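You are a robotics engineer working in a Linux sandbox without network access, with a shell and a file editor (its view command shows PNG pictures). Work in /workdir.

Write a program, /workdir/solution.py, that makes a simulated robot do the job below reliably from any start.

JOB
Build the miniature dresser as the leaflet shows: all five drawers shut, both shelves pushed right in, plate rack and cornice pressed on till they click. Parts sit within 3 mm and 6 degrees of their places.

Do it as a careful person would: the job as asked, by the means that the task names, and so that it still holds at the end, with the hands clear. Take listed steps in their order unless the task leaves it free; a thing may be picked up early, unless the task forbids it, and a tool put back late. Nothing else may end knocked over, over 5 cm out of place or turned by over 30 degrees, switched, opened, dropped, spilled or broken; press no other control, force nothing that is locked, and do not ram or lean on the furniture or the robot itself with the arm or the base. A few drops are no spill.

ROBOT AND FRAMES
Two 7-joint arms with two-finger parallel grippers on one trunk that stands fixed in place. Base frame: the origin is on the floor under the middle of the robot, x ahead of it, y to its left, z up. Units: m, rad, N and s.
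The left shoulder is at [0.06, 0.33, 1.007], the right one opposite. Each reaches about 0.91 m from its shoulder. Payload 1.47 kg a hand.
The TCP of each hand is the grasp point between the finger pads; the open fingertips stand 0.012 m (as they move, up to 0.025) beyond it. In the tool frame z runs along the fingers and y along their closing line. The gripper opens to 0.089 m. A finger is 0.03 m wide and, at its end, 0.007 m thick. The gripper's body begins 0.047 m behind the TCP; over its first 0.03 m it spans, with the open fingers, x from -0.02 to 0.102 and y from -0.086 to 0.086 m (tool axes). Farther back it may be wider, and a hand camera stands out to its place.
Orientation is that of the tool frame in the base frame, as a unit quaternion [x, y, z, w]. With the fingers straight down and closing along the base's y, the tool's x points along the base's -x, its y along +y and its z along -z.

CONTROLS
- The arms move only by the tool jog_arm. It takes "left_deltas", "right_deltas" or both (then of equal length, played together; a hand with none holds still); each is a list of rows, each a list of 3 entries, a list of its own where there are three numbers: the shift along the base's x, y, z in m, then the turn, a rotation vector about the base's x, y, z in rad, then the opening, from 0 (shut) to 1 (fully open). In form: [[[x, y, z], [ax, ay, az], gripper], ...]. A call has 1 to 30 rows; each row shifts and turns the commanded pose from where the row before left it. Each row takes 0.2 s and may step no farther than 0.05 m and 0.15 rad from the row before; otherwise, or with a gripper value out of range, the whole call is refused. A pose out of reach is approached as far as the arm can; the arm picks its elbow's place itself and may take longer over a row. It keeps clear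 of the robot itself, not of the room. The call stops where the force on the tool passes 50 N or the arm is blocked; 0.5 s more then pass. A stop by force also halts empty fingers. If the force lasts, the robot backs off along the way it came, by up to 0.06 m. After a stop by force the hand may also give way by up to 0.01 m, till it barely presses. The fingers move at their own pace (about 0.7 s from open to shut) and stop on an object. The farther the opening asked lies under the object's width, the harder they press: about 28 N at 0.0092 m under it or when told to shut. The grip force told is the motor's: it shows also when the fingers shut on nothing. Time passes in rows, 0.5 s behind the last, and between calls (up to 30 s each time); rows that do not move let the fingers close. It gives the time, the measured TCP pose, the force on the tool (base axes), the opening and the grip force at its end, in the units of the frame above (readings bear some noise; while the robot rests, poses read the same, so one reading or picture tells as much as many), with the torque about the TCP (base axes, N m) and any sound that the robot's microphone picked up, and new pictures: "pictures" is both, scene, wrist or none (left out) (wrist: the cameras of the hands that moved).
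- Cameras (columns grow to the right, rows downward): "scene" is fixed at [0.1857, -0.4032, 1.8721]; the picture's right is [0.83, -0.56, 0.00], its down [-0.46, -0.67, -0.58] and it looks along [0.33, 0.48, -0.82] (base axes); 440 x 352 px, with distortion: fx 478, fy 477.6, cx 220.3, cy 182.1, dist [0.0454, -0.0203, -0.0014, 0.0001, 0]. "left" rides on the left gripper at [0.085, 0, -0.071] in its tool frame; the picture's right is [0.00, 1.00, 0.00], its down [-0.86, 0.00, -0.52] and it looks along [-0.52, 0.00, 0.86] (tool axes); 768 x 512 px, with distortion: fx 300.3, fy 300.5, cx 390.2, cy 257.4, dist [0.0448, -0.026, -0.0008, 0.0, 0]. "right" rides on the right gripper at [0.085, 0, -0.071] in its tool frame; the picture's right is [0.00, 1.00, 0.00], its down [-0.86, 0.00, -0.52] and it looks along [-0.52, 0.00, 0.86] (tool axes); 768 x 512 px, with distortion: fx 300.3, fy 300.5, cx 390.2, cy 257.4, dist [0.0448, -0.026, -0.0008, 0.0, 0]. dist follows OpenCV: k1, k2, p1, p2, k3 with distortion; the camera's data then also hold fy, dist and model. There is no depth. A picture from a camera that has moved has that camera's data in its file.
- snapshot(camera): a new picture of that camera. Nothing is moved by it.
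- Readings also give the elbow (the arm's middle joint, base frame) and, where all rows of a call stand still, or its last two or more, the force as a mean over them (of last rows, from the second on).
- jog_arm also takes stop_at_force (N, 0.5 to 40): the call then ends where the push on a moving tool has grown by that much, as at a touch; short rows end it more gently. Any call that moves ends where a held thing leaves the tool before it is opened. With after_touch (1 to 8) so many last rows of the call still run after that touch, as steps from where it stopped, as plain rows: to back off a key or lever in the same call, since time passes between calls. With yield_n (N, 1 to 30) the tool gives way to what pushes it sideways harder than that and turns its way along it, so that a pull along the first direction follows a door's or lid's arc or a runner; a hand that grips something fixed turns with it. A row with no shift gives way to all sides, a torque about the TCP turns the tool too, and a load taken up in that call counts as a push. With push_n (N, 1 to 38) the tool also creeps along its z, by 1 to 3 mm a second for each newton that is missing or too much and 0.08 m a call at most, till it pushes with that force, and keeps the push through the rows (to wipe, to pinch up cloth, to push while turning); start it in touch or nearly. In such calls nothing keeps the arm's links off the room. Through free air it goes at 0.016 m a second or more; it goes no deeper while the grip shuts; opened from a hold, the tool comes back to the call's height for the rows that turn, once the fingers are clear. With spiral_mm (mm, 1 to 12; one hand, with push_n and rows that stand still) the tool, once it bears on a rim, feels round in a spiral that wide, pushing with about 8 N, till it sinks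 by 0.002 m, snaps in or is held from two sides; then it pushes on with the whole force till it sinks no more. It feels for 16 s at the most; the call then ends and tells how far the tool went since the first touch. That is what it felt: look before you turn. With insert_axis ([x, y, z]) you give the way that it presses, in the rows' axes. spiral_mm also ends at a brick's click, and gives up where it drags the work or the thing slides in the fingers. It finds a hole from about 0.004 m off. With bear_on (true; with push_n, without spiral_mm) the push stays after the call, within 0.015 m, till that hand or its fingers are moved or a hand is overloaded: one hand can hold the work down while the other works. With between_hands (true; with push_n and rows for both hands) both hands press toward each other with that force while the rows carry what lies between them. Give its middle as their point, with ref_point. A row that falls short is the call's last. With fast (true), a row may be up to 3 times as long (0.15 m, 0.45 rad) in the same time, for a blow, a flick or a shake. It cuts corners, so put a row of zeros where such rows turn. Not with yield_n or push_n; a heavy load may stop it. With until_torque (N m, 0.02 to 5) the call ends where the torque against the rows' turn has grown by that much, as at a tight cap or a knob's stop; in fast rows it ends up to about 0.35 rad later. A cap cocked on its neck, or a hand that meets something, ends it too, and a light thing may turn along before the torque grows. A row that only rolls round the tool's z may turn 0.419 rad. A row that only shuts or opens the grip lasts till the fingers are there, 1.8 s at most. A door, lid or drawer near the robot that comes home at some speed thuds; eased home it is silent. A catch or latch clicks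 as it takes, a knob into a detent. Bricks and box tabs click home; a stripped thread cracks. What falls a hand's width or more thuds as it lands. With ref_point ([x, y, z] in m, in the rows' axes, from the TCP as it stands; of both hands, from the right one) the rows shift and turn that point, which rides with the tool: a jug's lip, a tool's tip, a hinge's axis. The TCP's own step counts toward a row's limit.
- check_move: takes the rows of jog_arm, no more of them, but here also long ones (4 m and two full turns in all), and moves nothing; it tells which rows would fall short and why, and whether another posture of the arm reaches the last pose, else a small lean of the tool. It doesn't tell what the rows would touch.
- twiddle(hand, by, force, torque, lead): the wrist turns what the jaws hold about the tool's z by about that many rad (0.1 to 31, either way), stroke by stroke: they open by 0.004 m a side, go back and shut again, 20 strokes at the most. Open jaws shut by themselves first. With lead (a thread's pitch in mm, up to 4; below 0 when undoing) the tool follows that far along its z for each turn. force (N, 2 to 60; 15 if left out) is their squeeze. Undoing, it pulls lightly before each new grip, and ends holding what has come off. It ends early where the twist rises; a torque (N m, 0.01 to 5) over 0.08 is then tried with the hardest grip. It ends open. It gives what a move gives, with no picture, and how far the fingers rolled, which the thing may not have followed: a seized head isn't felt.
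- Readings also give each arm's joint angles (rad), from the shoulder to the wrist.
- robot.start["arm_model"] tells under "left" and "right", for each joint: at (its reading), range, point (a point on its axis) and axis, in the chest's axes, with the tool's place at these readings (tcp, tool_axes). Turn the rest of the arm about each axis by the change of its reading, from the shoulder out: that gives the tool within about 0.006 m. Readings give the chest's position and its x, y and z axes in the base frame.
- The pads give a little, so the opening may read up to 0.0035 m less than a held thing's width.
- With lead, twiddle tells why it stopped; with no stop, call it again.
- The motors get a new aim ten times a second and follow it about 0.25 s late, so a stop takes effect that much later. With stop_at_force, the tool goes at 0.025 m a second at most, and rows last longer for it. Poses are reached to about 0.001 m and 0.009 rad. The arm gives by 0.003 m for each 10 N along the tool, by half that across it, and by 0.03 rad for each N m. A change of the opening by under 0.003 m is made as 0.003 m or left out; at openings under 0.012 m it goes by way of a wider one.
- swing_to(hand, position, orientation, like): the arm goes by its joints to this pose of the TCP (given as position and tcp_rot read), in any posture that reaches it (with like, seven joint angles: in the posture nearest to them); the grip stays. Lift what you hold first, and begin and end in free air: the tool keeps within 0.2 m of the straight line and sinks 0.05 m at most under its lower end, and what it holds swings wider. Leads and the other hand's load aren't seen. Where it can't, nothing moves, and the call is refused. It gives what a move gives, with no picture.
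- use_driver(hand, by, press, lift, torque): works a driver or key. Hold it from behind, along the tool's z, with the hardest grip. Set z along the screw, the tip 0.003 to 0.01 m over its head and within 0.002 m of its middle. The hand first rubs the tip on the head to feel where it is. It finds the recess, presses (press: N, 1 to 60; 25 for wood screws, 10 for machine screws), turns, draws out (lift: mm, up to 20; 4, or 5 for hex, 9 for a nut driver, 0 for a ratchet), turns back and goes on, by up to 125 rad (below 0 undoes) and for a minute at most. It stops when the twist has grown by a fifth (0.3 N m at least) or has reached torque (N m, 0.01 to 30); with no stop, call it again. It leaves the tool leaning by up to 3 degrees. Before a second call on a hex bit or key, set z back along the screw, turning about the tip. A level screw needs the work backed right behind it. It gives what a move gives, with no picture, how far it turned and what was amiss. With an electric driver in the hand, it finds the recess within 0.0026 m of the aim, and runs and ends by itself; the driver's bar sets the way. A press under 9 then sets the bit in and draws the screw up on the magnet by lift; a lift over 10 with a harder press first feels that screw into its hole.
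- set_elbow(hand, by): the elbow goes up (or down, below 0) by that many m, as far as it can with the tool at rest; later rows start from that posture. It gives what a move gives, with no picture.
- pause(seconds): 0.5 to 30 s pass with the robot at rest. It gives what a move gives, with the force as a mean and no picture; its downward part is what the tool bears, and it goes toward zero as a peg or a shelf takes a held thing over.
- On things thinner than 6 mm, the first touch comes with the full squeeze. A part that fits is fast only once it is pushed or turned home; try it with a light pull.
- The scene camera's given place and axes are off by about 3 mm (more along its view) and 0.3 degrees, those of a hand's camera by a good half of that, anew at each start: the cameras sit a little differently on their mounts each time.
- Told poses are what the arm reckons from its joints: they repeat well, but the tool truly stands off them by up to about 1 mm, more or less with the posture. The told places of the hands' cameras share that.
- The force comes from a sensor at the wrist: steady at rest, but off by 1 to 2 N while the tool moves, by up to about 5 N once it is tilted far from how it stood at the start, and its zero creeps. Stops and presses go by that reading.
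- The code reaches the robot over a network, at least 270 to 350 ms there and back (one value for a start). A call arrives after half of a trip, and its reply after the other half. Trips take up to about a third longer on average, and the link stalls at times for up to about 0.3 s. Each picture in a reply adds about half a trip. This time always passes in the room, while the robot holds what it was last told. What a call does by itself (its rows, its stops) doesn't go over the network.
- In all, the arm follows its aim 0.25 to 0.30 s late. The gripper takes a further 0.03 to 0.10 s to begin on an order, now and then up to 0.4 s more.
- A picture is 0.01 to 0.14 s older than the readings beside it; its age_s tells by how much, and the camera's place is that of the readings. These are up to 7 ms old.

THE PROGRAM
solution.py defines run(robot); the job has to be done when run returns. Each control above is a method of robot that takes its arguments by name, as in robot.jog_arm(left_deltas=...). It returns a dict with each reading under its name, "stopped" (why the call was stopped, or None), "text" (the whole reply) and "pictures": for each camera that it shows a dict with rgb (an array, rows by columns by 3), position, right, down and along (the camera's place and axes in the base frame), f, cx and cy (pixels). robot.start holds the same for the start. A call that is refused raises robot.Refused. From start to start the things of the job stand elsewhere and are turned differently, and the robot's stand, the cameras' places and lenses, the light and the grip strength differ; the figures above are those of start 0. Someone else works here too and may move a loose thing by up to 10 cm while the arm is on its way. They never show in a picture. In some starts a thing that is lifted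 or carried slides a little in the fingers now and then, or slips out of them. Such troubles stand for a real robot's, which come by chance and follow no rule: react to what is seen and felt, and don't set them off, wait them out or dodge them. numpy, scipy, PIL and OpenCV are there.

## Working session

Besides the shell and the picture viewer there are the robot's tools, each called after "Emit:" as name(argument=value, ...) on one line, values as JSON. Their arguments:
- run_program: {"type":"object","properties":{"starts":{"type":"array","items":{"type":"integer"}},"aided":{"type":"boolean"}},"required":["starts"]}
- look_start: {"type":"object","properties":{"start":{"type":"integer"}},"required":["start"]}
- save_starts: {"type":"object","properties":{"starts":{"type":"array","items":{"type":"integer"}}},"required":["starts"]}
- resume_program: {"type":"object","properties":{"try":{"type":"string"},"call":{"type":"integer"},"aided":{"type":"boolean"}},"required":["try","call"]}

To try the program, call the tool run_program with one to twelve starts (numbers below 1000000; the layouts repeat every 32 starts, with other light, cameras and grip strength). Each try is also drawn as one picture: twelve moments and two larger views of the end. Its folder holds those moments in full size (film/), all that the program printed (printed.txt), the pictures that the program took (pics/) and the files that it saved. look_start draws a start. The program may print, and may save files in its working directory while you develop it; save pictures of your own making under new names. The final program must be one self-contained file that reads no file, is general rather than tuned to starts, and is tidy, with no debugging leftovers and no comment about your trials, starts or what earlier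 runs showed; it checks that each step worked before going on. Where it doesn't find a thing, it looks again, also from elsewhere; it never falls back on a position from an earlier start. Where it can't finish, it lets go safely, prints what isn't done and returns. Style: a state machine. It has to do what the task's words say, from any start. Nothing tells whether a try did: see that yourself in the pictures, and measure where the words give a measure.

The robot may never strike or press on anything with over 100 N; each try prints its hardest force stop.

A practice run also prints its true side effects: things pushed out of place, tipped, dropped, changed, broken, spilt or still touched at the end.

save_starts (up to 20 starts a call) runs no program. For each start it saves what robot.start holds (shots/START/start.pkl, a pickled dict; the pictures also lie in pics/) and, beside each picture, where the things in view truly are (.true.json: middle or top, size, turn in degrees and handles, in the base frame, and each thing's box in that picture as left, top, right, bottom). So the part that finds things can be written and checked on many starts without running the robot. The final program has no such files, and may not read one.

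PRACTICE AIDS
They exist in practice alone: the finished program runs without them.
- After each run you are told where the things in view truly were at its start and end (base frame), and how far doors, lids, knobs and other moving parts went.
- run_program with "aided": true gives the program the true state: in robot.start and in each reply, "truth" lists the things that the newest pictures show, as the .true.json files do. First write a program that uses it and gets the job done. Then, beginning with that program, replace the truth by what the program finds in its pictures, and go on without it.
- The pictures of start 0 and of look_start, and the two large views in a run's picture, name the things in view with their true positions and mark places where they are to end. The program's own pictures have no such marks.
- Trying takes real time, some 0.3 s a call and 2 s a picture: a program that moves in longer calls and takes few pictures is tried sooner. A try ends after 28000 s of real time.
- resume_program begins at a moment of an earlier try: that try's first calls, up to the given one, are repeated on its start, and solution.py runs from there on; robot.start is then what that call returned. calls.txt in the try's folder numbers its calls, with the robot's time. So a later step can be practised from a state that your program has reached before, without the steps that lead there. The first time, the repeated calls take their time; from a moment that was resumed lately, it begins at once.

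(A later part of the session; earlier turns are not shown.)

```bash
cd /workdir; cat src/40_arm.py src/45_hand.py src/48_parts.py src/60_rig.py
```

```text
# ---------------------------------------------------------------- arm kinematics

def spin(axis, angles):
    """Rotations about the y (1) or z (2) axis, one for each angle."""
    c, s = np.cos(angles), np.sin(angles)
    R = np.zeros(np.shape(angles) + (3, 3))
    i, j = (axis + 1) % 3, (axis + 2) % 3
    R[..., axis, axis], R[..., i, i], R[..., j, j], R[..., j, i], R[..., i, j] = 1, c, c, s, -s
    return R


class Arm:
    """Forward and inverse kinematics. Straightened, the joints turn about z, y, z, y, z, y, z."""

    AXES = (2, 1, 2, 1, 2, 1, 2)

    def __init__(self, model, chest):
        T, points, self.sign = np.eye(4), [], np.ones(7)
        for i, (axis, point, at) in enumerate(zip(model["axis"], model["point"], model["at"])):
            points.append(apply(T, point))
            self.sign[i] = np.sign((T[:3, :3] @ axis)[self.AXES[i]])
            T = T @ turned_about(np.eye(4), point, -at * unit(axis))
        tool = T @ pose(model["tcp"], np.transpose(model["tool_axes"]))
        self.shoulder = np.asarray(chest) + points[0]
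        self.upper, self.fore, self.hand = ((b - a) * (1, 0, 1) for a, b in (
            (points[0], points[3]), (points[3], points[5]), (points[5], tool[:3, 3])))
        self.tool_axes = np.round(tool[:3, :3])
        self.low, self.high = np.transpose(model["range"])

    def frames(self, q):
        """For rows of joint angles: each link's axes, the elbow, the wrist and the tool's pose."""
        q = np.atleast_2d(q) * self.sign
        R = [spin(2, q[:, 0])]
        for i in range(1, 7):
            R.append(R[-1] @ spin(self.AXES[i], q[:, i]))
        elbow = self.shoulder + R[2] @ self.upper
        wrist = elbow + R[3] @ self.fore
        tool = np.tile(np.eye(4), (len(q), 1, 1))
        tool[:, :3, :3], tool[:, :3, 3] = R[6] @ self.tool_axes, wrist + R[5] @ self.hand
        return R, elbow, wrist, tool

    def tool(self, q):
        return self.frames(q)[3][0]

    def slack(self, q):
        """How far the nearest joint is from its end; a straight elbow counts as an end."""
        q = np.atleast_2d(q)
        return np.minimum(np.minimum(q - self.low, self.high - q).min(1), q[:, 3] - 0.42)

    def postures(self, T, step=2 * DEG):
        """All the ways to reach a tool pose, sampled along the last joint."""
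        q7 = np.arange(self.low[6], self.high[6], step)
        R6 = T[:3, :3] @ self.tool_axes.T @ spin(2, -q7)
        reach = T[:3, 3] - R6 @ self.hand - self.shoulder
        length = np.linalg.norm(reach, axis=1)
        a, b = np.linalg.norm(self.upper), np.linalg.norm(self.fore)
        bend = (length ** 2 - a * a - b * b) / (2 * a * b)
        q4 = np.arccos(np.clip(bend, -1, 1)) + np.arctan2(*self.upper[::2]) - np.arctan2(*self.fore[::2])
        reach4 = spin(1, -q4) @ self.upper + self.fore
        reach6 = np.einsum("nji,nj->ni", R6, reach)
        lean = reach4[:, 2] / np.hypot(reach6[:, 0], reach6[:, 2])
        ok = (np.abs(bend) < 1) & (np.abs(lean) < 1)
        q4, q7, R6, reach4, reach6, lean = (v[ok] for v in (q4, q7, R6, reach4, reach6, lean))
        found = []
        for side in (1, -1):
            q6 = np.arctan2(-reach6[:, 0], reach6[:, 2]) + side * np.arccos(lean)
            reach5 = np.einsum("nij,nj->ni", spin(1, q6), reach6)
            q5 = np.arctan2(0, reach4[:, 0]) - np.arctan2(reach5[:, 1], reach5[:, 0])
            R3 = R6 @ spin(1, -q6) @ spin(2, -q5) @ spin(1, -q4)
            for flip in (1, -1):
                q1 = np.arctan2(flip * R3[:, 1, 2], flip * R3[:, 0, 2])
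                q2 = flip * np.arccos(np.clip(R3[:, 2, 2], -1, 1))
                q3 = np.arctan2(flip * R3[:, 2, 1], -flip * R3[:, 2, 0])
                found.append(np.column_stack([q1, q2, q3, q4, q5, q6, q7]))
        q = (np.vstack(found) * self.sign - self.low) % (2 * np.pi) + self.low
        return q[self.slack(q) > 0]

    def jacobian(self, q):
        R, elbow, wrist, tool = self.frames(q)
        tip = tool[:, :3, 3]
        pivots = [self.shoulder] * 3 + [elbow, wrist, wrist, tip]
        about = np.stack([R[i][:, :, self.AXES[i]] * self.sign[i] for i in range(7)], 1)
        levers = np.stack([tip - p for p in pivots], 1)
        return np.concatenate([np.cross(about, levers), about], 2).transpose(0, 2, 1), tool

    def follow(self, q, poses):
        """The joint angles on the way through tool poses, from each row of q, moving least.

        Also tells for each row whether all the poses are reached.
        """
        q = np.atleast_2d(q).copy()
        track, ok = [], np.ones(len(q), bool)
        for T in poses:
            for _ in range(3):
                J, tool = self.jacobian(q)
                D = T[:3, :3] @ tool[:, :3, :3].transpose(0, 2, 1)
                error = np.hstack([T[:3, 3] - tool[:, :3, 3], (D[:, (2, 0, 1), (1, 2, 0)] - D[:, (1, 2, 0), (2, 0, 1)]) / 2])
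                Jt = J.transpose(0, 2, 1)
                q += np.clip((Jt @ np.linalg.solve(J @ Jt + 1e-4 * np.eye(6), error[..., None]))[..., 0], -0.3, 0.3)
            ok &= np.abs(error).max(1) < 2 * MM
            track.append(q.copy())
        return np.stack(track, 1), ok


# ---------------------------------------------------------------- the hand

OPEN = 0.0888
MOUNT = pose((0.085, 0, -0.071), axes((-0.517, 0, 0.856), (-0.856, 0, -0.517)))


def tip(width):
    """How far the fingertips stand beyond the TCP at this opening."""
    return np.sqrt(0.055 ** 2 - (width / 2 - 0.009) ** 2) - 0.0307


@functools.lru_cache(None)
def hand_blocks(width_mm):
    """The finger blades, and the rest of the hand, in the tool's frame."""
    y, z = width_mm / 2, tip(width_mm * MM) / MM
    blade = Blocks.of((-16, 16, y, y + 7, z - 39, z), (-10, 10, y + 5, y + 14, z - 39, z - 9))
    links = Blocks.of((-18, 18, y, y + 22, z - 56, z - 37), (-16, 16, y + 5, y + 33, z - 72, z - 54),
                      (-13, 13, 30, 52 + 0.78 * y, -88, z - 68))
    body = Blocks.of((-28, 28, -48, 48, -85, -49), (-38, 38, -50, 50, -155, -80), (-57, -33, -17, 17, -120, -85),
                     (70, 110, -22, 22, -102, -64), (35, 80, -15, 15, -135, -95))
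    other = turn(EZ * np.pi)
    wrist = Blocks.rod(-0.17 * EZ, -0.26 * EZ, 0.042)
    return blade + blade.at(other), links + links.at(other) + body + wrist


def hand_shape(width):
    return sum(hand_blocks(round(width / MM)), Blocks())


@functools.lru_cache(None)
def hand_balls(width_mm):
    blades, rest = hand_blocks(width_mm)
    bulk = Blocks(rest.rows[:-1]).at(np.eye(4), 3 * MM)
    wrist = np.outer(np.linspace(-0.17, -0.27, 4), EZ), np.full(4, 0.05)
    return tuple(np.concatenate(part) for part in zip(blades.balls(), bulk.balls(), wrist))


def finger_outline(width):
    """The edges of both fingers that stand out in the hand's own camera."""
    y = width / MM / 2
    ends = np.array([((-14.3, y, 6), (-14.3, y, -23)), ((-12, y, 10.25), (11, y, 10.25)),
                     ((14.5, y + 3.2, 11), (14.5, y + 6, 11)), ((16, y + 7.1, 7), (16, y + 7.1, -1))]) * MM
    lines = list(zip([*ends, *ends * (1, -1, 1)], (20, 16, 6, 10) * 2))
    return SimpleNamespace(points=np.vstack([np.linspace(a, b, n) for (a, b), n in lines]),
                           dirs=np.vstack([[unit(b - a)] * n for (a, b), n in lines]),
                           hides=lambda eye, points: np.zeros(len(points), bool))


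# ---------------------------------------------------------------- the parts (mm; x across, front toward -y, z up)

class Kind:
    """A kind of part: its looks, its bulk, the ways in which it can lie and where it can be pinched.

    A pinch is the axis along which the fingers close, the box (mm) that they close on, a cost, and perhaps an angle by which
    axis and box are skewed about the part's upright, for a grip from corner to corner.
    Turned end for end about its middle (mm), a part looks nearly the same.
    """

    def __init__(self, name, solids, blocks, pinches=(), middle=(0, 0, 0), spacing=2.0):
        self.name, self.shape, self.blocks, self.pinches = name, Shape(solids, spacing), blocks, list(pinches)
        self.middle, self.bulk = np.array(middle) * MM, Blocks([(pose(self.shape.centre), self.shape.half, 0.0)])
        volumes = [ConvexHull(solid).volume for solid in self.shape.solids]
        self.weight_point = np.average([solid.min(0) + solid.max(0) for solid in self.shape.solids], 0, volumes) / 2

    def joined(self, other, seat):
        """This kind with a part of another kind fixed to it."""
        both = copy.copy(self)
        both.shape, both.blocks = self.shape.joined(other.shape, seat[:3, 3]), self.blocks + other.blocks.at(seat)
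        both.bulk = self.bulk + other.bulk.at(seat)
        if other is RACK:
            both.pinches = self.pinches + [(axis, limits + np.repeat(seat[:3, 3], 2) / MM, cost) for axis, limits, cost in other.pinches]
        for cached in ("corners", "balls", "grips", "rests"):
            vars(both).pop(cached, None)
        return both

    def corners(self):
        points = np.vstack(self.shape.solids)
        return points[ConvexHull(points).vertices]

    def balls(self):
        return self.blocks.balls(4 * MM, 12 * MM)

    def grips(self):
        return [grip for axis, limits, *rest in self.pinches for grip in grips_on(self, axis, np.reshape(limits, (3, 2)) * MM, *rest)]

    def laid(self, down):
        """Its pose on the plane z = 0 with this side down and its middle over the origin."""
        T = pose(R=axes(-np.asarray(down, float), EY if abs(down[1]) < 0.7 else EZ).T)
        middle = apply(T, self.shape.centre)
        return moved(T, (-middle[0], -middle[1], -apply(T, self.corners)[:, 2].min()))

    def rests(self):
        """The poses in which it stays lying, the upright one first."""
        found = [self.laid(-EZ)]
        for plane in facets(self.corners)[0]:
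            T = self.laid(plane[:3])
            points, weight = apply(T, self.corners), apply(T, self.weight_point)
            foot = ConvexHull(points[points[:, 2] < 0.3 * MM, :2]).equations
            steady = -(foot[:, :2] @ weight[:2] + foot[:, 2]).max() > 0.14 * weight[2]
            if steady and all(plane[:3] @ other[2, :3] > -0.99 for other in found):
                found.append(T)
        return found


def grips_on(kind, axis, limits, cost, skew=0.0):
    """The tool poses, in a part's frame, in which the pads get enough of a pinch and the hand clears the part.

    Grips with the same slant differ only in where they take hold.
    """
    closing, (u, v) = np.eye(3)[axis], [i for i in range(3) if i != axis]
    sizes, middle = np.ptp(limits, axis=1), limits.mean(1)
    width, most = sizes[axis], min(sizes[u], 0.028) * min(sizes[v], 0.028)
    spots = np.tile(middle, (24 * 24, 1))
    spots[:, [u, v]] += (np.array(list(itertools.product(np.arange(24), repeat=2))) - 11.5) / 24 * sizes[[u, v]]
    grips, frame = [], turned_about(np.eye(4), middle, EZ * skew)
    for angle in np.arange(24) * 15 * DEG:
        R = axes(np.cos(angle) * np.eye(3)[u] + np.sin(angle) * np.eye(3)[v], closing)
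        local = (spots - middle) @ R
        span = np.abs(local[:, 0]).max() + 8 * MM
        for side in np.linspace(-span, span, 2 * int(np.ceil(span / min(0.012, span / 5))) + 1):
            under = np.abs(local[:, 0] - side) < 0.014
            for depth in local[under, 2].min() + np.array([5.3, 9, 12, 16, 21, 27]) * MM if under.any() else ():
                held = under & (local[:, 2] < depth - 1 * MM) & (local[:, 2] > depth - 0.037)
                share = min(1, held.mean() * sizes[u] * sizes[v] / most)
                if share > 0.18 and (R[2, 2] < -0.3 or not skew):
                    lever = np.linalg.norm((spots[held].mean(0) - kind.weight_point)[[u, v]])
                    for flip in (0, np.pi):
                        T = frame @ pose(middle + R @ (side, 0, depth - tip(width)), R) @ turn(EZ * flip)
                        grips.append(SimpleNamespace(T=T, width=width, slant=(axis + skew, round(width / MM), angle, flip),
                                                     cost=cost + 2.5 * (1 - share) ** 2 + 20 * lever))
    poses = np.array([grip.T for grip in grips])
    centres, radii = (np.concatenate(pair) for pair in zip(*(hand_balls(round(width / MM + more)) for more in (4, 10))))
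    free = np.min([kind.blocks.clearance(placed(poses @ shift(z=-back), centres), radii, 0.004) for back in (0, 0.02)], 0)
    return [grip for grip, room in zip(grips, free) if room > 1.2 * MM]


def both_sides(*solids):
    return [*solids, *((mirrored(points), colour) for points, colour in solids)]


def make_base():
    green, top = "green", "yellow"
    solids = [(box(-58.8, 58.8, -25.5, 25.5, 64.2, 70), top), (box(-60.1, 60.1, -22.5, 20.5, 11, 14), green),
              (box(-60.1, 60.1, -22.5, 20.5, 41, 44), green), (box(-60.1, 60.1, -22.5, 20.5, 61, 64.2), green),
              (box(-1.5, 1.5, -22.5, 20.5, 14, 41), green), (box(-60.1, 60.1, 20.5, 23.5, 11, 64.2), green),
              (box(-60.1, 60.1, -20.7, -17.7, 4, 11), green)]
    solids += both_sides((box(58.8, 63.3, -25.5, 0.2, 64.2, 70), top), (box(58.8, 63.3, 18.7, 25.5, 64.2, 70), top),
                         (box(63.3, 68.1, -25.5, 25.5, 64.2, 70), top), (box(60.1, 64, -22.5, 23.5, 0, 64.2), green),
                         (box(19, 22, -22.5, 20.5, 44, 61), green))
    return Kind("base", solids, Blocks.of((-64, 64, -22.5, 23.5, 0, 64), (-68, 68, -25.5, 25.5, 64, 70)),
                [(1, (-35, 35, -25.5, 25.5, 64, 70), 0), (1, (-35, 35, -22.5, 23.5, 11, 14), 3),
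                 (2, (-64, -60, -22, 23, 0, 70), 3), (2, (60, 64, -22, 23, 0, 70), 3)], (0, 0, 35))


def make_drawer(name, w, h):
    def ring(radius, y):
        return [(radius * np.cos(a), y, h / 2 + radius * np.sin(a)) for a in np.arange(4) * np.pi / 2 + np.pi / 4]
    solids = [(box(-w, w, 0, 3.2, 0, h), "beige"), (box(3.1 - w, w - 3.1, 3.2, 39.3, 0, 2.5), "beige"),
              (hull(box(-w, w, 39.3, 39.3, 0, h), box(1.3 - w, w - 1.3, 42.4, 42.4, 1.2, h - 1.3)), "beige"),
              *both_sides((box(w - 3.1, w, 3.2, 39.3, 0, h), "beige")), (hull(ring(2.9, -2.8), ring(2.9, -6.2)), "brown")]
    blocks = Blocks.of((-w, w, 0, 3.2, 0, h), (-w, w, 39.3, 42.4, 0, h), (-w, 3.1 - w, 0, 42.4, 0, h),
                       (w - 3.1, w, 0, 42.4, 0, h), (-w, w, 0, 42.4, 0, 2.5), (-2.5, 2.5, -6.3, 0, h / 2 - 2.5, h / 2 + 2.5))
    pinches = [(0, (-w, w, 0, 39, 0, h), 0), (1, (-w, w, 0, 42.4, 1, h - 1), 0.5), (2, (-w, w, 0, 39, 0, h), 1)]
    corner = np.hypot(w, 21.2)
    pinches += [(0, (-corner, corner, 20.7, 21.7, 0, h), 5, side * np.arctan2(21.2, w)) for side in (1, -1)]
    return Kind(name, solids, blocks, pinches, (0, 21.2, h / 2), 1.5)


def make_rack():
    def runner(z0, z1, flare0, flare1):
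        return hull(box(58, 61, -14, -14, z0 + flare0, z1 - flare1), box(58, 61, -11.6, 11, z0, z1)), "green"
    solids = [(box(-61, 61, 11, 14, 0, 96), "white"), (box(-58, 58, -14, -11, 87, 96), "green")]
    solids += both_sides((box(61, 64, -14, 14, 0, 96), "green"), runner(0, 30.1, 0, 1.1), runner(33.8, 58.1, 1.1, 1.1),
                         runner(61.8, 96, 1.1, 0), (hull(box(59, 63, -9, 9, -4, 0), box(60.2, 61.8, -7.8, 7.8, -6, -6)), "green"))
    blocks = Blocks.of((-64, -58, -14, 14, 0, 96), (58, 64, -14, 14, 0, 96), (-61, 61, 11, 14, 0, 96),
                       (-58, 58, -14, -11, 87, 96), (-63, -59, -9, 9, -6, 0), (59, 63, -9, 9, -6, 0))
    pinches = [(1, (-50, 50, -14, 14, 87, 96), 0), (1, (-50, 50, 11, 14, 0, 96), 0.5),
               (1, (-64, -58, -14, 14, 10, 96), 1), (1, (58, 64, -14, 14, 10, 96), 1),
               (0, (-64, -58, -14, 11, 10, 80), 1), (0, (58, 64, -14, 11, 10, 80), 1)]
    return Kind("plate rack", solids, blocks, pinches, (0, 0, 48))


def make_shelf():
    solids = [(hull(box(-60.6, 60.6, 0, 22, 0, 3.1), box(-59.6, 59.6, 24.3, 24.3, 0, 3.1)), "yellow"),
              (box(-57, 57, 0, 3, 3.1, 11), "green")]
    return Kind("shelf", solids, Blocks.of((-60.6, 60.6, 0, 24.3, 0, 3.1), (-57, 57, 0, 3, 0, 11)),
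                [(1, (-59, 59, 0, 24.3, 0, 3.1), 0), (2, (-57, 57, 0, 3, 0, 11), 0), (1, (-57, 57, 0, 3, 3.1, 11), 0.5),
                 (2, (-59, 59, 12, 24.3, 0, 3.1), 0.5)],
                (0, 12.15, 1.5), 1.5)


def make_cornice():
    solids = [(hull(box(-65, 65, -15, 14, 0, 0), box(-70, 70, -20, 14, 5, 13)), "green"),
              (hull(box(-57.7, 57.7, -10.7, 10.7, -4, 0), box(-56.5, 56.5, -9.5, 9.5, -6, -6)), "tan")]
    return Kind("cornice", solids, Blocks.of((-70, 70, -20, 14, 0, 13), (-57.7, 57.7, -10.7, 10.7, -6, 0)),
                [(1, (-60, 60, -20, 14, 5, 13), 0), (2, (-56, 56, -9.5, 9.5, -6, 13), 0.5)], (0, -3, 9))


BASE, RACK, SHELF, CORNICE = make_base(), make_rack(), make_shelf(), make_cornice()
WIDE, SMALL = make_drawer("wide drawer", 28.85, 26.1), make_drawer("small drawer", 18.6, 16.15)
DRAWERS = (WIDE, SMALL)
KIT = {BASE: 1, RACK: 1, CORNICE: 1, SHELF: 2, WIDE: 2, SMALL: 3}


class Slot:
    """A part's place on the base, and the way along which it goes there; further out than free (mm) it is loose."""

    def __init__(self, name, kind, place, way, free):
        self.name, self.kind, self.seat, self.way, self.free = name, kind, pose(np.array(place) * MM), way, free * MM
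        self.pressed = way[2] < 0
        self.nose = kind.corners[kind.corners @ way > (kind.corners @ way).max() - 1 * MM]

    def out(self, distance):
        return moved(self.seat, -distance * self.way)


# In the order of the leaflet.
SLOTS = [Slot("left wide drawer", WIDE, (-30.75, -22.3, 14.4), EY, 42.4), Slot("right wide drawer", WIDE, (30.75, -22.3, 14.4), EY, 42.4),
         Slot("left small drawer", SMALL, (-41, -22.3, 44.4), EY, 42.4), Slot("middle small drawer", SMALL, (0, -22.3, 44.4), EY, 42.4),
         Slot("right small drawer", SMALL, (41, -22.3, 44.4), EY, 42.4), Slot("plate rack", RACK, (0, 9.5, 70), -EZ, 6),
         Slot("lower shelf", SHELF, (0, -3.8, 100.4), EY, 25), Slot("upper shelf", SHELF, (0, -3.8, 128.4), EY, 25),
         Slot("cornice", CORNICE, (0, 9.5, 166), -EZ, 6)]

# The table with the holders that are screwed to it, from the front left corner of its top.
BENCH = Kind("table", [(box(0, 520, -1320, 0, -28, 0), "blue"), (box(96, 201, -688, -564, 0, 4.5), "tan"),
                       (box(236, 284, -705.5, -545.5, 0, 4.5), "tan"), (box(91, 316, -874.5, -758, 0, 4.5), "tan"),
                       (box(131, 268, -1091, -914, 0, 4.5), "tan")], Blocks.of((0, 520, -1320, 0, -100, 0)), spacing=8.0)
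HOLDERS = Blocks.of((96, 201, -688, -564, 0, 4.5), (102, 194, -668, -660, 0, 13), (102, 194, -592, -584, 0, 13),
                    (236, 284, -705.5, -545.5, 0, 4.5), (246, 274, -692.5, -680.5, 0, 12), (246, 274, -570.5, -558.5, 0, 12),
                    (91, 316, -874.5, -758, 0, 4.5))
# The other kit, the walls, the window sill and the door's lever.
SURROUNDINGS = Blocks.of((102, 305, -860, -772, 0, 26), (131, 268, -1091, -914, 0, 30), (315, 470, -1095, -900, 0, 150),
                         (60, 330, -1320, -1110, 0, 130), (-1000, 600, 22, 200, -730, 1500), (535, 700, -1500, 100, -730, 1500),
                         (490, 600, -1500, -100, 110, 200), (-190, -70, -30, 50, 255, 325))
LEAFLET = Kind("leaflet", [(apply(turn(-30 * DEG * EX), box(-210, 210, 0, 1, 3, 300)), "white")],
               Blocks.of((-211, 211, -1, 12, 0, 302)).at(turn(-30 * DEG * EX)) + Blocks.of((-211, 211, 10, 170, 0, 6)), spacing=6.0)
LEAFLET_NEAR = [upright(0.3, y, 0, -90 * DEG) for y in (-0.38, -0.34, -0.42, -0.3, -0.46)]
# The robot's stand, its mast and its head, and a ceiling that keeps the arms off the scene camera.
STAND = Blocks.of((-200, 170, -470, 470, 600, 745), (-145, -55, -45, 45, 745, 1500), (-170, 30, -90, 90, 1450, 1700),
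                  (-1000, 1000, -1500, 1500, 1700, 1800))
TABLE_TOP = 0.73


# ---------------------------------------------------------------- the robot

class Trouble(Exception):
    """A step didn't go as it should."""


class Blocked(Trouble):
    """An arm can't get to a posture."""


class Hand:
    """One arm with its gripper and its camera, as last read. Aim is the pose that the tool was last told."""

    RADII = np.array([0.08, 0.1, 0.07, 0.07, 0.09, 0.065, 0.06, 0.06, 0.06, 0.075, 0.06])

    def __init__(self, name, start):
        self.name, self.arm = name, Arm(start["arm_model"][name], start["chest position"])
        self.asked, self.mount, self.tints, self.shunned = OPEN, MOUNT, [], []
        self.read(start)
        self.aim = self.T

    def read(self, reply):
        name = self.name
        if name + "_position" in reply:
            self.T = pose(reply[name + "_position"], Rotation.from_quat(reply[name + "_tcp_rot"]).as_matrix())
            self.q, self.width = np.array(reply[name + "_joint angles"]), reply[name + "_gripper_width"]
            self.force = np.array(reply.get(name + "_mean force", reply[name + "_ft_force"]))

    def reckon_aim(self, stopped):
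        """A stop makes the pose reached the aim. Otherwise only an arm that presses on something stands off its aim."""
        if stopped:
            self.aim = self.T
        elif np.linalg.norm(self.force) < 3:
            self.aim = blend(self.aim, self.T, 0.2) if near(self.aim, self.T, 1.5, 1) else self.T

    def links(self, q):
        """For rows of joint angles: the centres of the balls that cover the arm, and the tool's poses."""
        arm = self.arm
        R, elbow, wrist, tool = arm.frames(q)
        shoulder = np.broadcast_to(arm.shoulder, elbow.shape)
        return np.stack([shoulder - 0.15 * EZ, shoulder, *(shoulder + R[2] @ (arm.upper * (0, 0, s)) for s in (0.4, 0.7)), elbow,
                         *(elbow + R[3] @ (arm.fore * (x, 0, s)) for x, s in ((0.8, 0.22), (1, 0.42), (1, 0.6), (1, 0.8))),
                         wrist, wrist + R[5] @ (arm.hand * (0.6, 0, 0))], 1), tool

    def blocks(self, q=None, width=None):
        """The arm and the hand as an obstacle, as they stand or in the given posture."""
        centres, tool = self.links(self.q if q is None else q)
        blades, rest = hand_blocks(round((self.width if width is None else width) / MM))
        return (blades + rest).at(self.T if q is None else tool[0]) + Blocks(
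            (pose(centre), (0, 0, 0), radius) for centre, radius in zip(centres[0], self.RADII))

    def screens(self):
        """What of the arm and the hand can hide things."""
        centres = self.links(self.q)[0][0]
        blades, rest = hand_blocks(round(self.width / MM))
        rods = [Blocks.rod(centres[a], centres[b], 0.05) for a, b in ((1, 4), (5, 9), (9, 10))]
        return sum(rods, (blades + rest).at(self.T, 0.8 * MM))


class Rig:
    """Talks to the robot and keeps its readings."""

    def __init__(self, robot):
        self.robot = robot
        self.left, self.right = self.hands = Hand("left", robot.start), Hand("right", robot.start)
        self.reply, self.clicks = robot.start, 0

    def other(self, hand):
        return self.right if hand is self.left else self.left

    def call(self, control, **arguments):
        try:
            self.reply = getattr(self.robot, control)(**arguments)
        except self.robot.Refused as refusal:
            raise Blocked(f"the robot refused a move ({refusal})") from None
        for hand in self.hands:
            hand.read(self.reply)
        self.clicks += any(sound in str(self.reply.get("heard")) for sound in ("snap", "click"))
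        return self.reply.get("stopped")

    def rows(self, hand, rows, **options):
        """Plays rows of a shift and a turn. Tells why the robot stopped short, if it did."""
        for start in range(0, len(rows), 30):
            deltas, aim = [], hand.aim
            for step, spin_by in rows[start:start + 30]:
                deltas.append([list(map(float, step)), list(map(float, spin_by)), min(1.0, float(hand.asked / OPEN))])
                aim = moved(turned_about(aim, aim[:3, 3], spin_by), step)
            stopped = self.call("jog_arm", **{hand.name + "_deltas": deltas}, **options)
            hand.aim = aim
            hand.reckon_aim(stopped)
            if stopped:
                self.other(hand).reckon_aim(False)
                return stopped
        return None

    def jog(self, hand, poses, pace=0.015, **options):
        """Moves the tool straight from pose to pose, and lets it come to rest."""
        rows, last = [], hand.aim
        for T in poses:
            step, spin_by = T[:3, 3] - last[:3, 3], rotvec(T @ inv(last))
            count = int(np.ceil(max(np.linalg.norm(step) / pace, np.linalg.norm(spin_by) / min(0.13, 10 * pace), 1e-3)))
            rows += [(step / count, spin_by / count)] * count
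            last = T
        return self.rows(hand, rows + [(np.zeros(3), np.zeros(3))], **options)

    def grip(self, hand, width):
        hand.asked = min(OPEN, width)
        return self.rows(hand, [(np.zeros(3), np.zeros(3))] * 2)

    def swing(self, hand, q, T=None, splits=2):
        """Swings an arm to a posture; in two halves if the robot finds no way there at once."""
        T = hand.arm.tool(q) if T is None else T
        try:
            stopped = self.call("swing_to", hand=hand.name, position=T[:3, 3].tolist(),
                                orientation=Rotation.from_matrix(T[:3, :3]).as_quat().tolist(), like=q.tolist())
        except Blocked:
            if not splits:
                raise
            return self.swing(hand, (hand.q + q) / 2, None, splits - 1) or self.swing(hand, q, T, splits - 1)
        hand.aim = T if near(T, hand.T, 1.5, 1) else hand.T
        if not stopped and joint_distance(hand.q, q) > 0.6:
            raise Blocked(f"the {hand.name} arm has taken another posture")
        return stopped

    def view_of(self, picture, hand=None):
        told = pose(picture["position"], Rotation.from_matrix(
            np.column_stack([picture["right"], picture["down"], picture["along"]])).as_matrix())
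        tools = {each.name: each.T for each in self.hands}
        if hand:
            tools[hand.name] = hand.T = told @ inv(MOUNT)
        screens = self.left.screens() + self.right.screens()
        return View(picture, hand.T @ hand.mount if hand else told, tools, screens)

    def snap(self, hand):
        self.call("snapshot", camera=hand.name)
        return self.view_of(self.reply["pictures"][hand.name], hand)

    def calibrate(self, hand, picture):
        """Finds where the camera truly sits from where it shows the fingers. Tells whether it did."""
        fingers, view = Thing(finger_outline(hand.width), np.eye(4)), View(picture, MOUNT)
        search(fingers, [view], spread(7, 0), count=3000)
        refine([fingers], [view], [spread(3, 0)], priors=[np.eye(4)])
        hand.mount = inv(fingers.T) @ MOUNT
        return support(fingers, [view]) > 0.6
```

```bash
cd /workdir; cat src/65_plan.py src/70_work.py
```

```text
# ---------------------------------------------------------------- postures and ways

JOINT_WEIGHTS = np.array([1.2, 1.5, 1.0, 1.0, 0.6, 0.6, 0.4])


def between(poses, step=0.02, angle=0.15):
    """The poses, with more put in on the straight ways between them."""
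    found = [poses[0]]
    for A, B in zip(poses, poses[1:]):
        count = int(np.ceil(max(*np.divide(gap(A, B), (step, angle)), 1e-3)))
        found += [blend(A, B, (i + 1) / count) for i in range(count)]
    return np.array(found)


def joint_distance(a, b):
    return np.linalg.norm((a - b) * JOINT_WEIGHTS, axis=-1)


class Planner:
    """Finds postures and free ways for one hand, opened so far and with this load, among obstacles."""

    HAND = np.array([(0, 0, -0.02), (0, 0, -0.1), (0.09, 0, -0.085)]), np.array([0.05, 0.06, 0.035])

    def __init__(self, hand, obstacles, width, load=None):
        self.hand, self.arm, self.obstacles, self.load = hand, hand.arm, obstacles, load
        self.centres, self.radii = hand_balls(round(width / MM))
        if load:
            self.centres = np.vstack([self.centres, apply(load.T, load.kind.balls[0])])
            self.radii = np.concatenate([self.radii, load.kind.balls[1]])

    def hand_gap(self, poses, enough=0.03):
        return self.obstacles.clearance(placed(np.asarray(poses), self.centres), self.radii, enough)

    def arm_gap(self, q):
        centres, tools = self.hand.links(q)
        radii = self.hand.RADII
        own = np.linalg.norm(placed(tools, self.HAND[0])[:, :, None] - centres[:, None, :9], axis=3) - radii[:9] - self.HAND[1][:, None]
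        folded = np.linalg.norm(centres[:, 8:, None] - centres[:, None, :3], axis=3) - radii[:3] - radii[8:, None]
        return np.min([self.obstacles.clearance(centres[:, 2:], radii[2:]), own.min((1, 2)) + 0.005, folded.min((1, 2))], 0)

    def shunning(self, q):
        """For each posture, how many of those that the arm lately didn't get to are near it."""
        return sum((joint_distance(q, shunned) < 0.5 for shunned in self.hand.shunned), np.zeros(len(q)))

    def postures(self, poses, starts=None):
        """The postures at the first pose from which the tool can be led through the others.

        Gives each at the first pose and at the last, with a cost that grows near limits and obstacles.
        """
        q = self.arm.postures(poses[0], 4 * DEG) if starts is None else np.atleast_2d(starts)
        q = q[self.arm.slack(q) > 0.06]
        q = q[self.arm_gap(q) > 0] if len(q) else q
        if not len(q):
            return q, q, np.zeros(0)
        track, ok = self.arm.follow(q, between(poses, 0.04, 0.25))
        flat = track.reshape(-1, 7)
        J = self.arm.jacobian(flat)[0] * np.array([3, 3, 3, 1, 1, 1])[:, None]
        slack, room, agility = (values.reshape(len(q), -1).min(1) for values in (
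            self.arm.slack(flat), self.arm_gap(flat), np.linalg.svd(J, compute_uv=False)[:, -1]))
        ok &= (slack > 0.06) & (room > 0) & (agility > 0.04)
        cost = 7 * np.maximum(0, 0.4 - slack) + 40 * np.maximum(0, 0.04 - room) + 10 * np.maximum(0, 0.25 - agility)
        return q[ok], track[ok, -1], (cost + 5 * self.shunning(q))[ok]

    def best(self, poses, near=None):
        """The best way through tool poses, with its first and last posture and its cost; or None."""
        first, last, cost = self.postures(poses)
        if not len(cost):
            return None
        cost = cost + 0.6 * joint_distance(first, self.hand.q if near is None else near)
        return SimpleNamespace(hand=self.hand, tools=poses, first=first[cost.argmin()], last=last[cost.argmin()], cost=cost.min())

    def follows(self, poses, strain=np.inf):
        """Whether the arm gets through the tool poses from the posture that it has."""
        return bool((self.postures(poses, self.hand.q)[2] < strain).any())

    def route(self, goal, allowed=None):
        """The postures to swing through to the goal, or None. Allowed may rule out some tool poses.

        A tree of free ways grows from each end toward ever more scattered postures, until the two have met a few times.
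        """
        ends = np.array([self.hand.q, goal])
        hand_margin = np.minimum(0.02, self.hand_gap(self.arm.frames(ends)[3]) - 1 * MM)
        arm_margin = np.minimum(0.015, self.arm_gap(ends) - 2 * MM)

        def clear(q):
            tools = self.arm.frames(q)[3]
            away = np.maximum(0, joint_distance(q[:, None], ends) - 0.1)
            good = (self.arm.slack(q) > min(0.03, self.arm.slack(ends).min() - 0.01))
            good &= self.arm_gap(q) > np.minimum(0.015, (arm_margin + 0.03 * away).min(1))
            if allowed:
                good &= allowed(tools) | (away.min(1) == 0)
            margin = np.where(away > 0, np.maximum(hand_margin, 0) + 0.04 * away, hand_margin).min(1)
            good[good] = self.hand_gap(tools[good]) > np.minimum(0.02, margin[good])
            return good

        def reach(a, b):
            line = np.linspace(a, b, int(joint_distance(a, b) / 0.025) + 3)
            for start in range(1, len(line), 16):
                good = clear(line[start:start + 16])
                if not good.all():
                    return line[max(0, start + good.argmin() - 3)]
            return b

        def grow(tree, target):
            path = tree[joint_distance(np.array([path[-1] for path in tree]), target).argmin()]
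            path = [*path, reach(path[-1], target)]
            if joint_distance(*path[-2:]) > 0.05:
                tree.append(path)
            return path

        def shortened(path):
            if len(path) < 3:
                return path
            last = next((i for i in range(len(path) - 1, 1, -1) if reach(path[0], path[i]) is path[i]), 1)
            return [path[0], *shortened(path[last:])]

        random, trees, found = np.random.default_rng(len(self.hand.shunned)), [[[q]] for q in ends], []
        if reach(ends[0], goal) is goal:
            return self.swings(*ends)
        for i in range(500):
            target = ends[0] + np.clip(random.uniform(-0.3, 1.3), 0, 1) * (goal - ends[0])
            one = grow(trees[i % 2], target + random.normal(0, random.uniform(0.05, 0.15 + i / 400), 7) / JOINT_WEIGHTS)
            two = grow(trees[1 - i % 2], one[-1])
            if two[-1] is one[-1]:
                found.append(shortened((one + two[-2::-1])[::1 - 2 * (i % 2)]))
            if len(found) + i // 60 > 3 and found:
                path = min(found, key=lambda path: (joint_distance(np.array(path[1:]), path[:-1]) + 0.3).sum())
                return [q for a, b in zip(path, path[1:]) for q in self.swings(a, b)]
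        return None

    def swings(self, a, b):
        """Splits a way so that in each swing the tool keeps near a straight line."""
        places = self.arm.frames(np.linspace(a, b, 13))[3][:, :3, 3]
        stray = np.linalg.norm(places - np.linspace(places[0], places[-1], 13), axis=1).max()
        if stray < 0.1 and places[:, 2].min() > places[(0, -1), 2].min() - 0.025:
            return [b]
        return self.swings(a, (a + b) / 2) + self.swings((a + b) / 2, b)


# ---------------------------------------------------------------- moving about

class Part(Thing):
    """A part as it is believed to lie. Facing sums up the votes against its being the other way round."""

    def __init__(self, kind, T):
        super().__init__(kind.shape, T)
        self.kind = self.plain = kind
        self.facing, self.looks, self.pinched, self.tries = 0.0, 0, 0.0, 0
        self.failed_grips, self.old_places = [], []
        self.twin = turned_about(np.eye(4), kind.middle, np.eye(3)[np.abs(T[2, :3]).argmax()] * np.pi)


class Mover:
    """Knows where things are and moves the hands among them."""

    def __init__(self, robot):
        self.rig = Rig(robot)
        self.hands = self.rig.hands
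        self.parts, self.parking, self.gone = [], {}, []
        self.bench = self.leaflet = None
        self.fixtures = self.room = self.unknown = Blocks()

    def furnish(self, bench, leaflet):
        self.bench, self.leaflet = Part(BENCH, bench), Part(LEAFLET, leaflet)
        self.fixtures = (HOLDERS + SURROUNDINGS).at(bench) + LEAFLET.blocks.at(leaflet)
        self.room = STAND + BENCH.blocks.at(bench) + self.fixtures
        for hand, side in zip(self.hands, (1, -1)):
            if hand not in self.parking:
                planner = Planner(hand, self.room, OPEN)
                spots = [pose((0.36, y * side, 1.12), axes(-EZ, level(yaw * DEG))) for y in (0.3, 0.25) for yaw in range(0, 360, 45)]
                self.parking[hand] = min(filter(None, (planner.best([T]) for T in spots)), key=lambda way: way.cost).first

    def holder(self, part):
        return next((hand for hand in self.hands if hand.name == part.hand), None)

    def load(self, hand):
        return next((part for part in self.parts if part.hand == hand.name), None)

    def where(self, part):
        return self.holder(part).T @ part.T if part.hand else part.T

    def lose(self, part):
        """Forgets a part, but keeps in mind where to look for it first."""
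        self.gone.append(apply(self.where(part), part.shape.centre))
        self.parts.remove(part)

    def blocks_of(self, skip=()):
        return sum((part.kind.blocks.at(self.where(part)) for part in self.parts if part not in skip), Blocks())

    def planner(self, hand, width=None, skip=(), mate=None, loaded=True):
        """A planner for this hand. The other arm counts as the given blocks, else as parked unless it holds something."""
        other, load = self.rig.other(hand), self.load(hand)
        if mate is None:
            mate = other.blocks() if self.load(other) not in (None, *skip) else other.blocks(self.parking[other], OPEN)
        obstacles = self.room + self.unknown + self.blocks_of([load, *skip]) + mate
        return Planner(hand, obstacles, hand.width if width is None else width, load if loaded else None)

    def over_table(self, points, inset):
        spot = apply(inv(self.bench.T), points)
        return ((spot > BENCH.shape.low + inset) & (spot < BENCH.shape.high - inset))[..., :2].all(-1)

    def check(self, hand, stopped=None):
        """Raises a trouble if the hand has lost its load or was stopped."""
        load = self.load(hand)
        if load and hand.width < max(0.35 * load.pinched, load.pinched - 12 * MM):
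            self.lose(load)
            raise Trouble(f"the {load.kind.name} has slipped out of the {hand.name} hand")
        if stopped:
            raise Trouble(f"the {hand.name} arm was stopped ({stopped[:100]})")

    def jog(self, hand, poses, pace=0.015, **options):
        """Moves a tool through poses. An empty hand that is stopped only because it comes off something goes on."""
        stopped = self.rig.jog(hand, poses, pace, **options)
        if stopped and "left the tool" in stopped and not self.load(hand):
            stopped = self.rig.jog(hand, poses[-1:], pace, **options)
        self.check(hand, stopped)

    def touch(self, hand, T, force, pace=0.002):
        """Moves slowly toward a pose until the force has grown by so much. Tells whether it has."""
        stopped = self.rig.jog(hand, [T], pace, stop_at_force=force)
        self.check(hand)
        return bool(stopped)

    def make_way(self, hand, way):
        """Parks the other arm if it is empty and too near a way of this one."""
        mate = self.rig.other(hand)
        beside = Planner(hand, mate.blocks(), hand.width, self.load(hand))
        ahead = np.linspace(way.first, way.last, 4)
        if min(beside.arm_gap(ahead).min() + 0.01, beside.hand_gap(hand.arm.frames(ahead)[3]).min()) < 0.015:
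            self.park(mate)

    def park(self, hand):
        if not self.load(hand) and joint_distance(hand.q, self.parking[hand]) > 0.3:
            planner = self.planner(hand, mate=self.rig.other(hand).blocks())
            self.swing_along(hand, planner.route(self.parking[hand]), self.parking[hand])

    def swing_along(self, hand, route, goal, T=None):
        """Swings an arm through postures to a goal. A posture that it doesn't get to is shunned for a while."""
        q = goal
        try:
            if route is None:
                raise Blocked(f"the {hand.name} arm has no free way")
            for q in route:
                self.check(hand, self.rig.swing(hand, q, T if q is route[-1] else None))
        except Blocked:
            hand.shunned.append(q)
            raise

    def glide(self, hand, tools):
        """Takes the hand to the first of the tool poses in straight moves, as low as it can. Tells whether it did."""
        planner = self.planner(hand, mate=self.rig.other(hand).blocks())
        start, end = hand.T, tools[0]
        margin = min(0.012, planner.hand_gap([start, end]).min() - 1 * MM)
        other_way = turn(EZ * np.pi) if np.abs(rotvec(end @ inv(start))[2]) > 1.5 else None
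        for rise, detour in itertools.product((0.0, 0.025, 0.05, 0.09, 0.14), (False, True)):
            if detour and other_way is None:
                continue
            top = max(start[2, 3], end[2, 3]) + rise
            A, B = (moved(T, EZ * (top - T[2, 3])) for T in (start, end))
            half = blend(A, B, 0.5)
            path = [A, pose(half[:3, 3], (other_way @ half)[:3, :3]) if detour else half, B, end]
            if planner.hand_gap(between([start, *path], 0.008, 0.06)).min() > margin and planner.follows([start, *path, *tools], 1.5):
                self.jog(hand, path, 0.025)
                return planner.follows([hand.T, *tools])
        return False

    def travel(self, hand, way):
        """Brings the hand to where a way begins. What it holds stays low and over the table if it can."""
        mate, load = self.rig.other(hand), self.load(hand)
        self.make_way(hand, way)
        if (load or joint_distance(hand.q, way.first) < 0.35) and self.glide(hand, way.tools):
            return

        def kept_safe(tools):
            spot = placed(tools, apply(load.T, [load.shape.centre]))[:, 0]
            return self.over_table(spot, 0.03) & (spot[:, 2] < TABLE_TOP + 0.3)
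        route = self.planner(hand, mate=mate.blocks()).route(way.first, load and kept_safe)
        if route is None:
            self.park(mate)
            planner = self.planner(hand, mate=mate.blocks())
            route = (load and planner.route(way.first, kept_safe)) or planner.route(way.first)
        self.swing_along(hand, route, way.first, way.tools[0])

    def begin(self, hand, way, opening):
        """Brings an empty hand to where a way begins, and opens it so far."""
        if opening < hand.asked - 0.5 * MM:
            self.rig.grip(hand, opening)
        self.travel(hand, way)
        if opening > hand.asked + 0.5 * MM:
            self.rig.grip(hand, opening)

    def arrive(self, choose):
        """Begins the option that choose gives, choosing anew if the arm is blocked. Gives that option, or None."""
        for _ in range(3):
            option = choose()
            with contextlib.suppress(Blocked):
                if option:
                    self.begin(option.hand, option.way, option.opening)
                return option
        return None

    def vantage(self, hand, points, sights, skip, mate=None, screens=Blocks()):
        """The best option for a look at the points, or None. A sight is a heading, a downward slope, a distance and a cost."""
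        planner, middle = self.planner(hand, OPEN, mate=mate), np.mean(points, 0)
        screens = screens + self.blocks_of(skip) + LEAFLET.blocks.at(self.leaflet.T)
        options = []
        for azimuth, slope, distance, cost in sights:
            ray = level(azimuth) * np.cos(slope) - EZ * np.sin(slope)
            eye = middle - ray * distance
            hidden = screens.hides(eye, points - 2 * MM * ray).mean()
            for roll in (0, 45, -45, 90, -90, 135, -135, 180):
                camera = pose(eye, axes(ray, level(azimuth) + EZ)) @ turn(EZ * roll * DEG) @ turn(-EX * 6 * DEG)
                options.append((cost + 8 * hidden + abs(roll) / 200, camera @ inv(hand.mount)))
        options.sort(key=lambda option: option[0])
        room = planner.hand_gap([T for _, T in options])
        best = None
        for cost, T in [option for option, free in zip(options, room) if free > 0.02][:80]:
            if best and cost + 0.6 > best.cost:
                break
            way = planner.best([T])
            if way and (not best or cost + 0.4 * way.cost < best.cost):
                best = SimpleNamespace(hand=hand, way=way, opening=OPEN, cost=cost + 0.4 * way.cost)
        return best
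```

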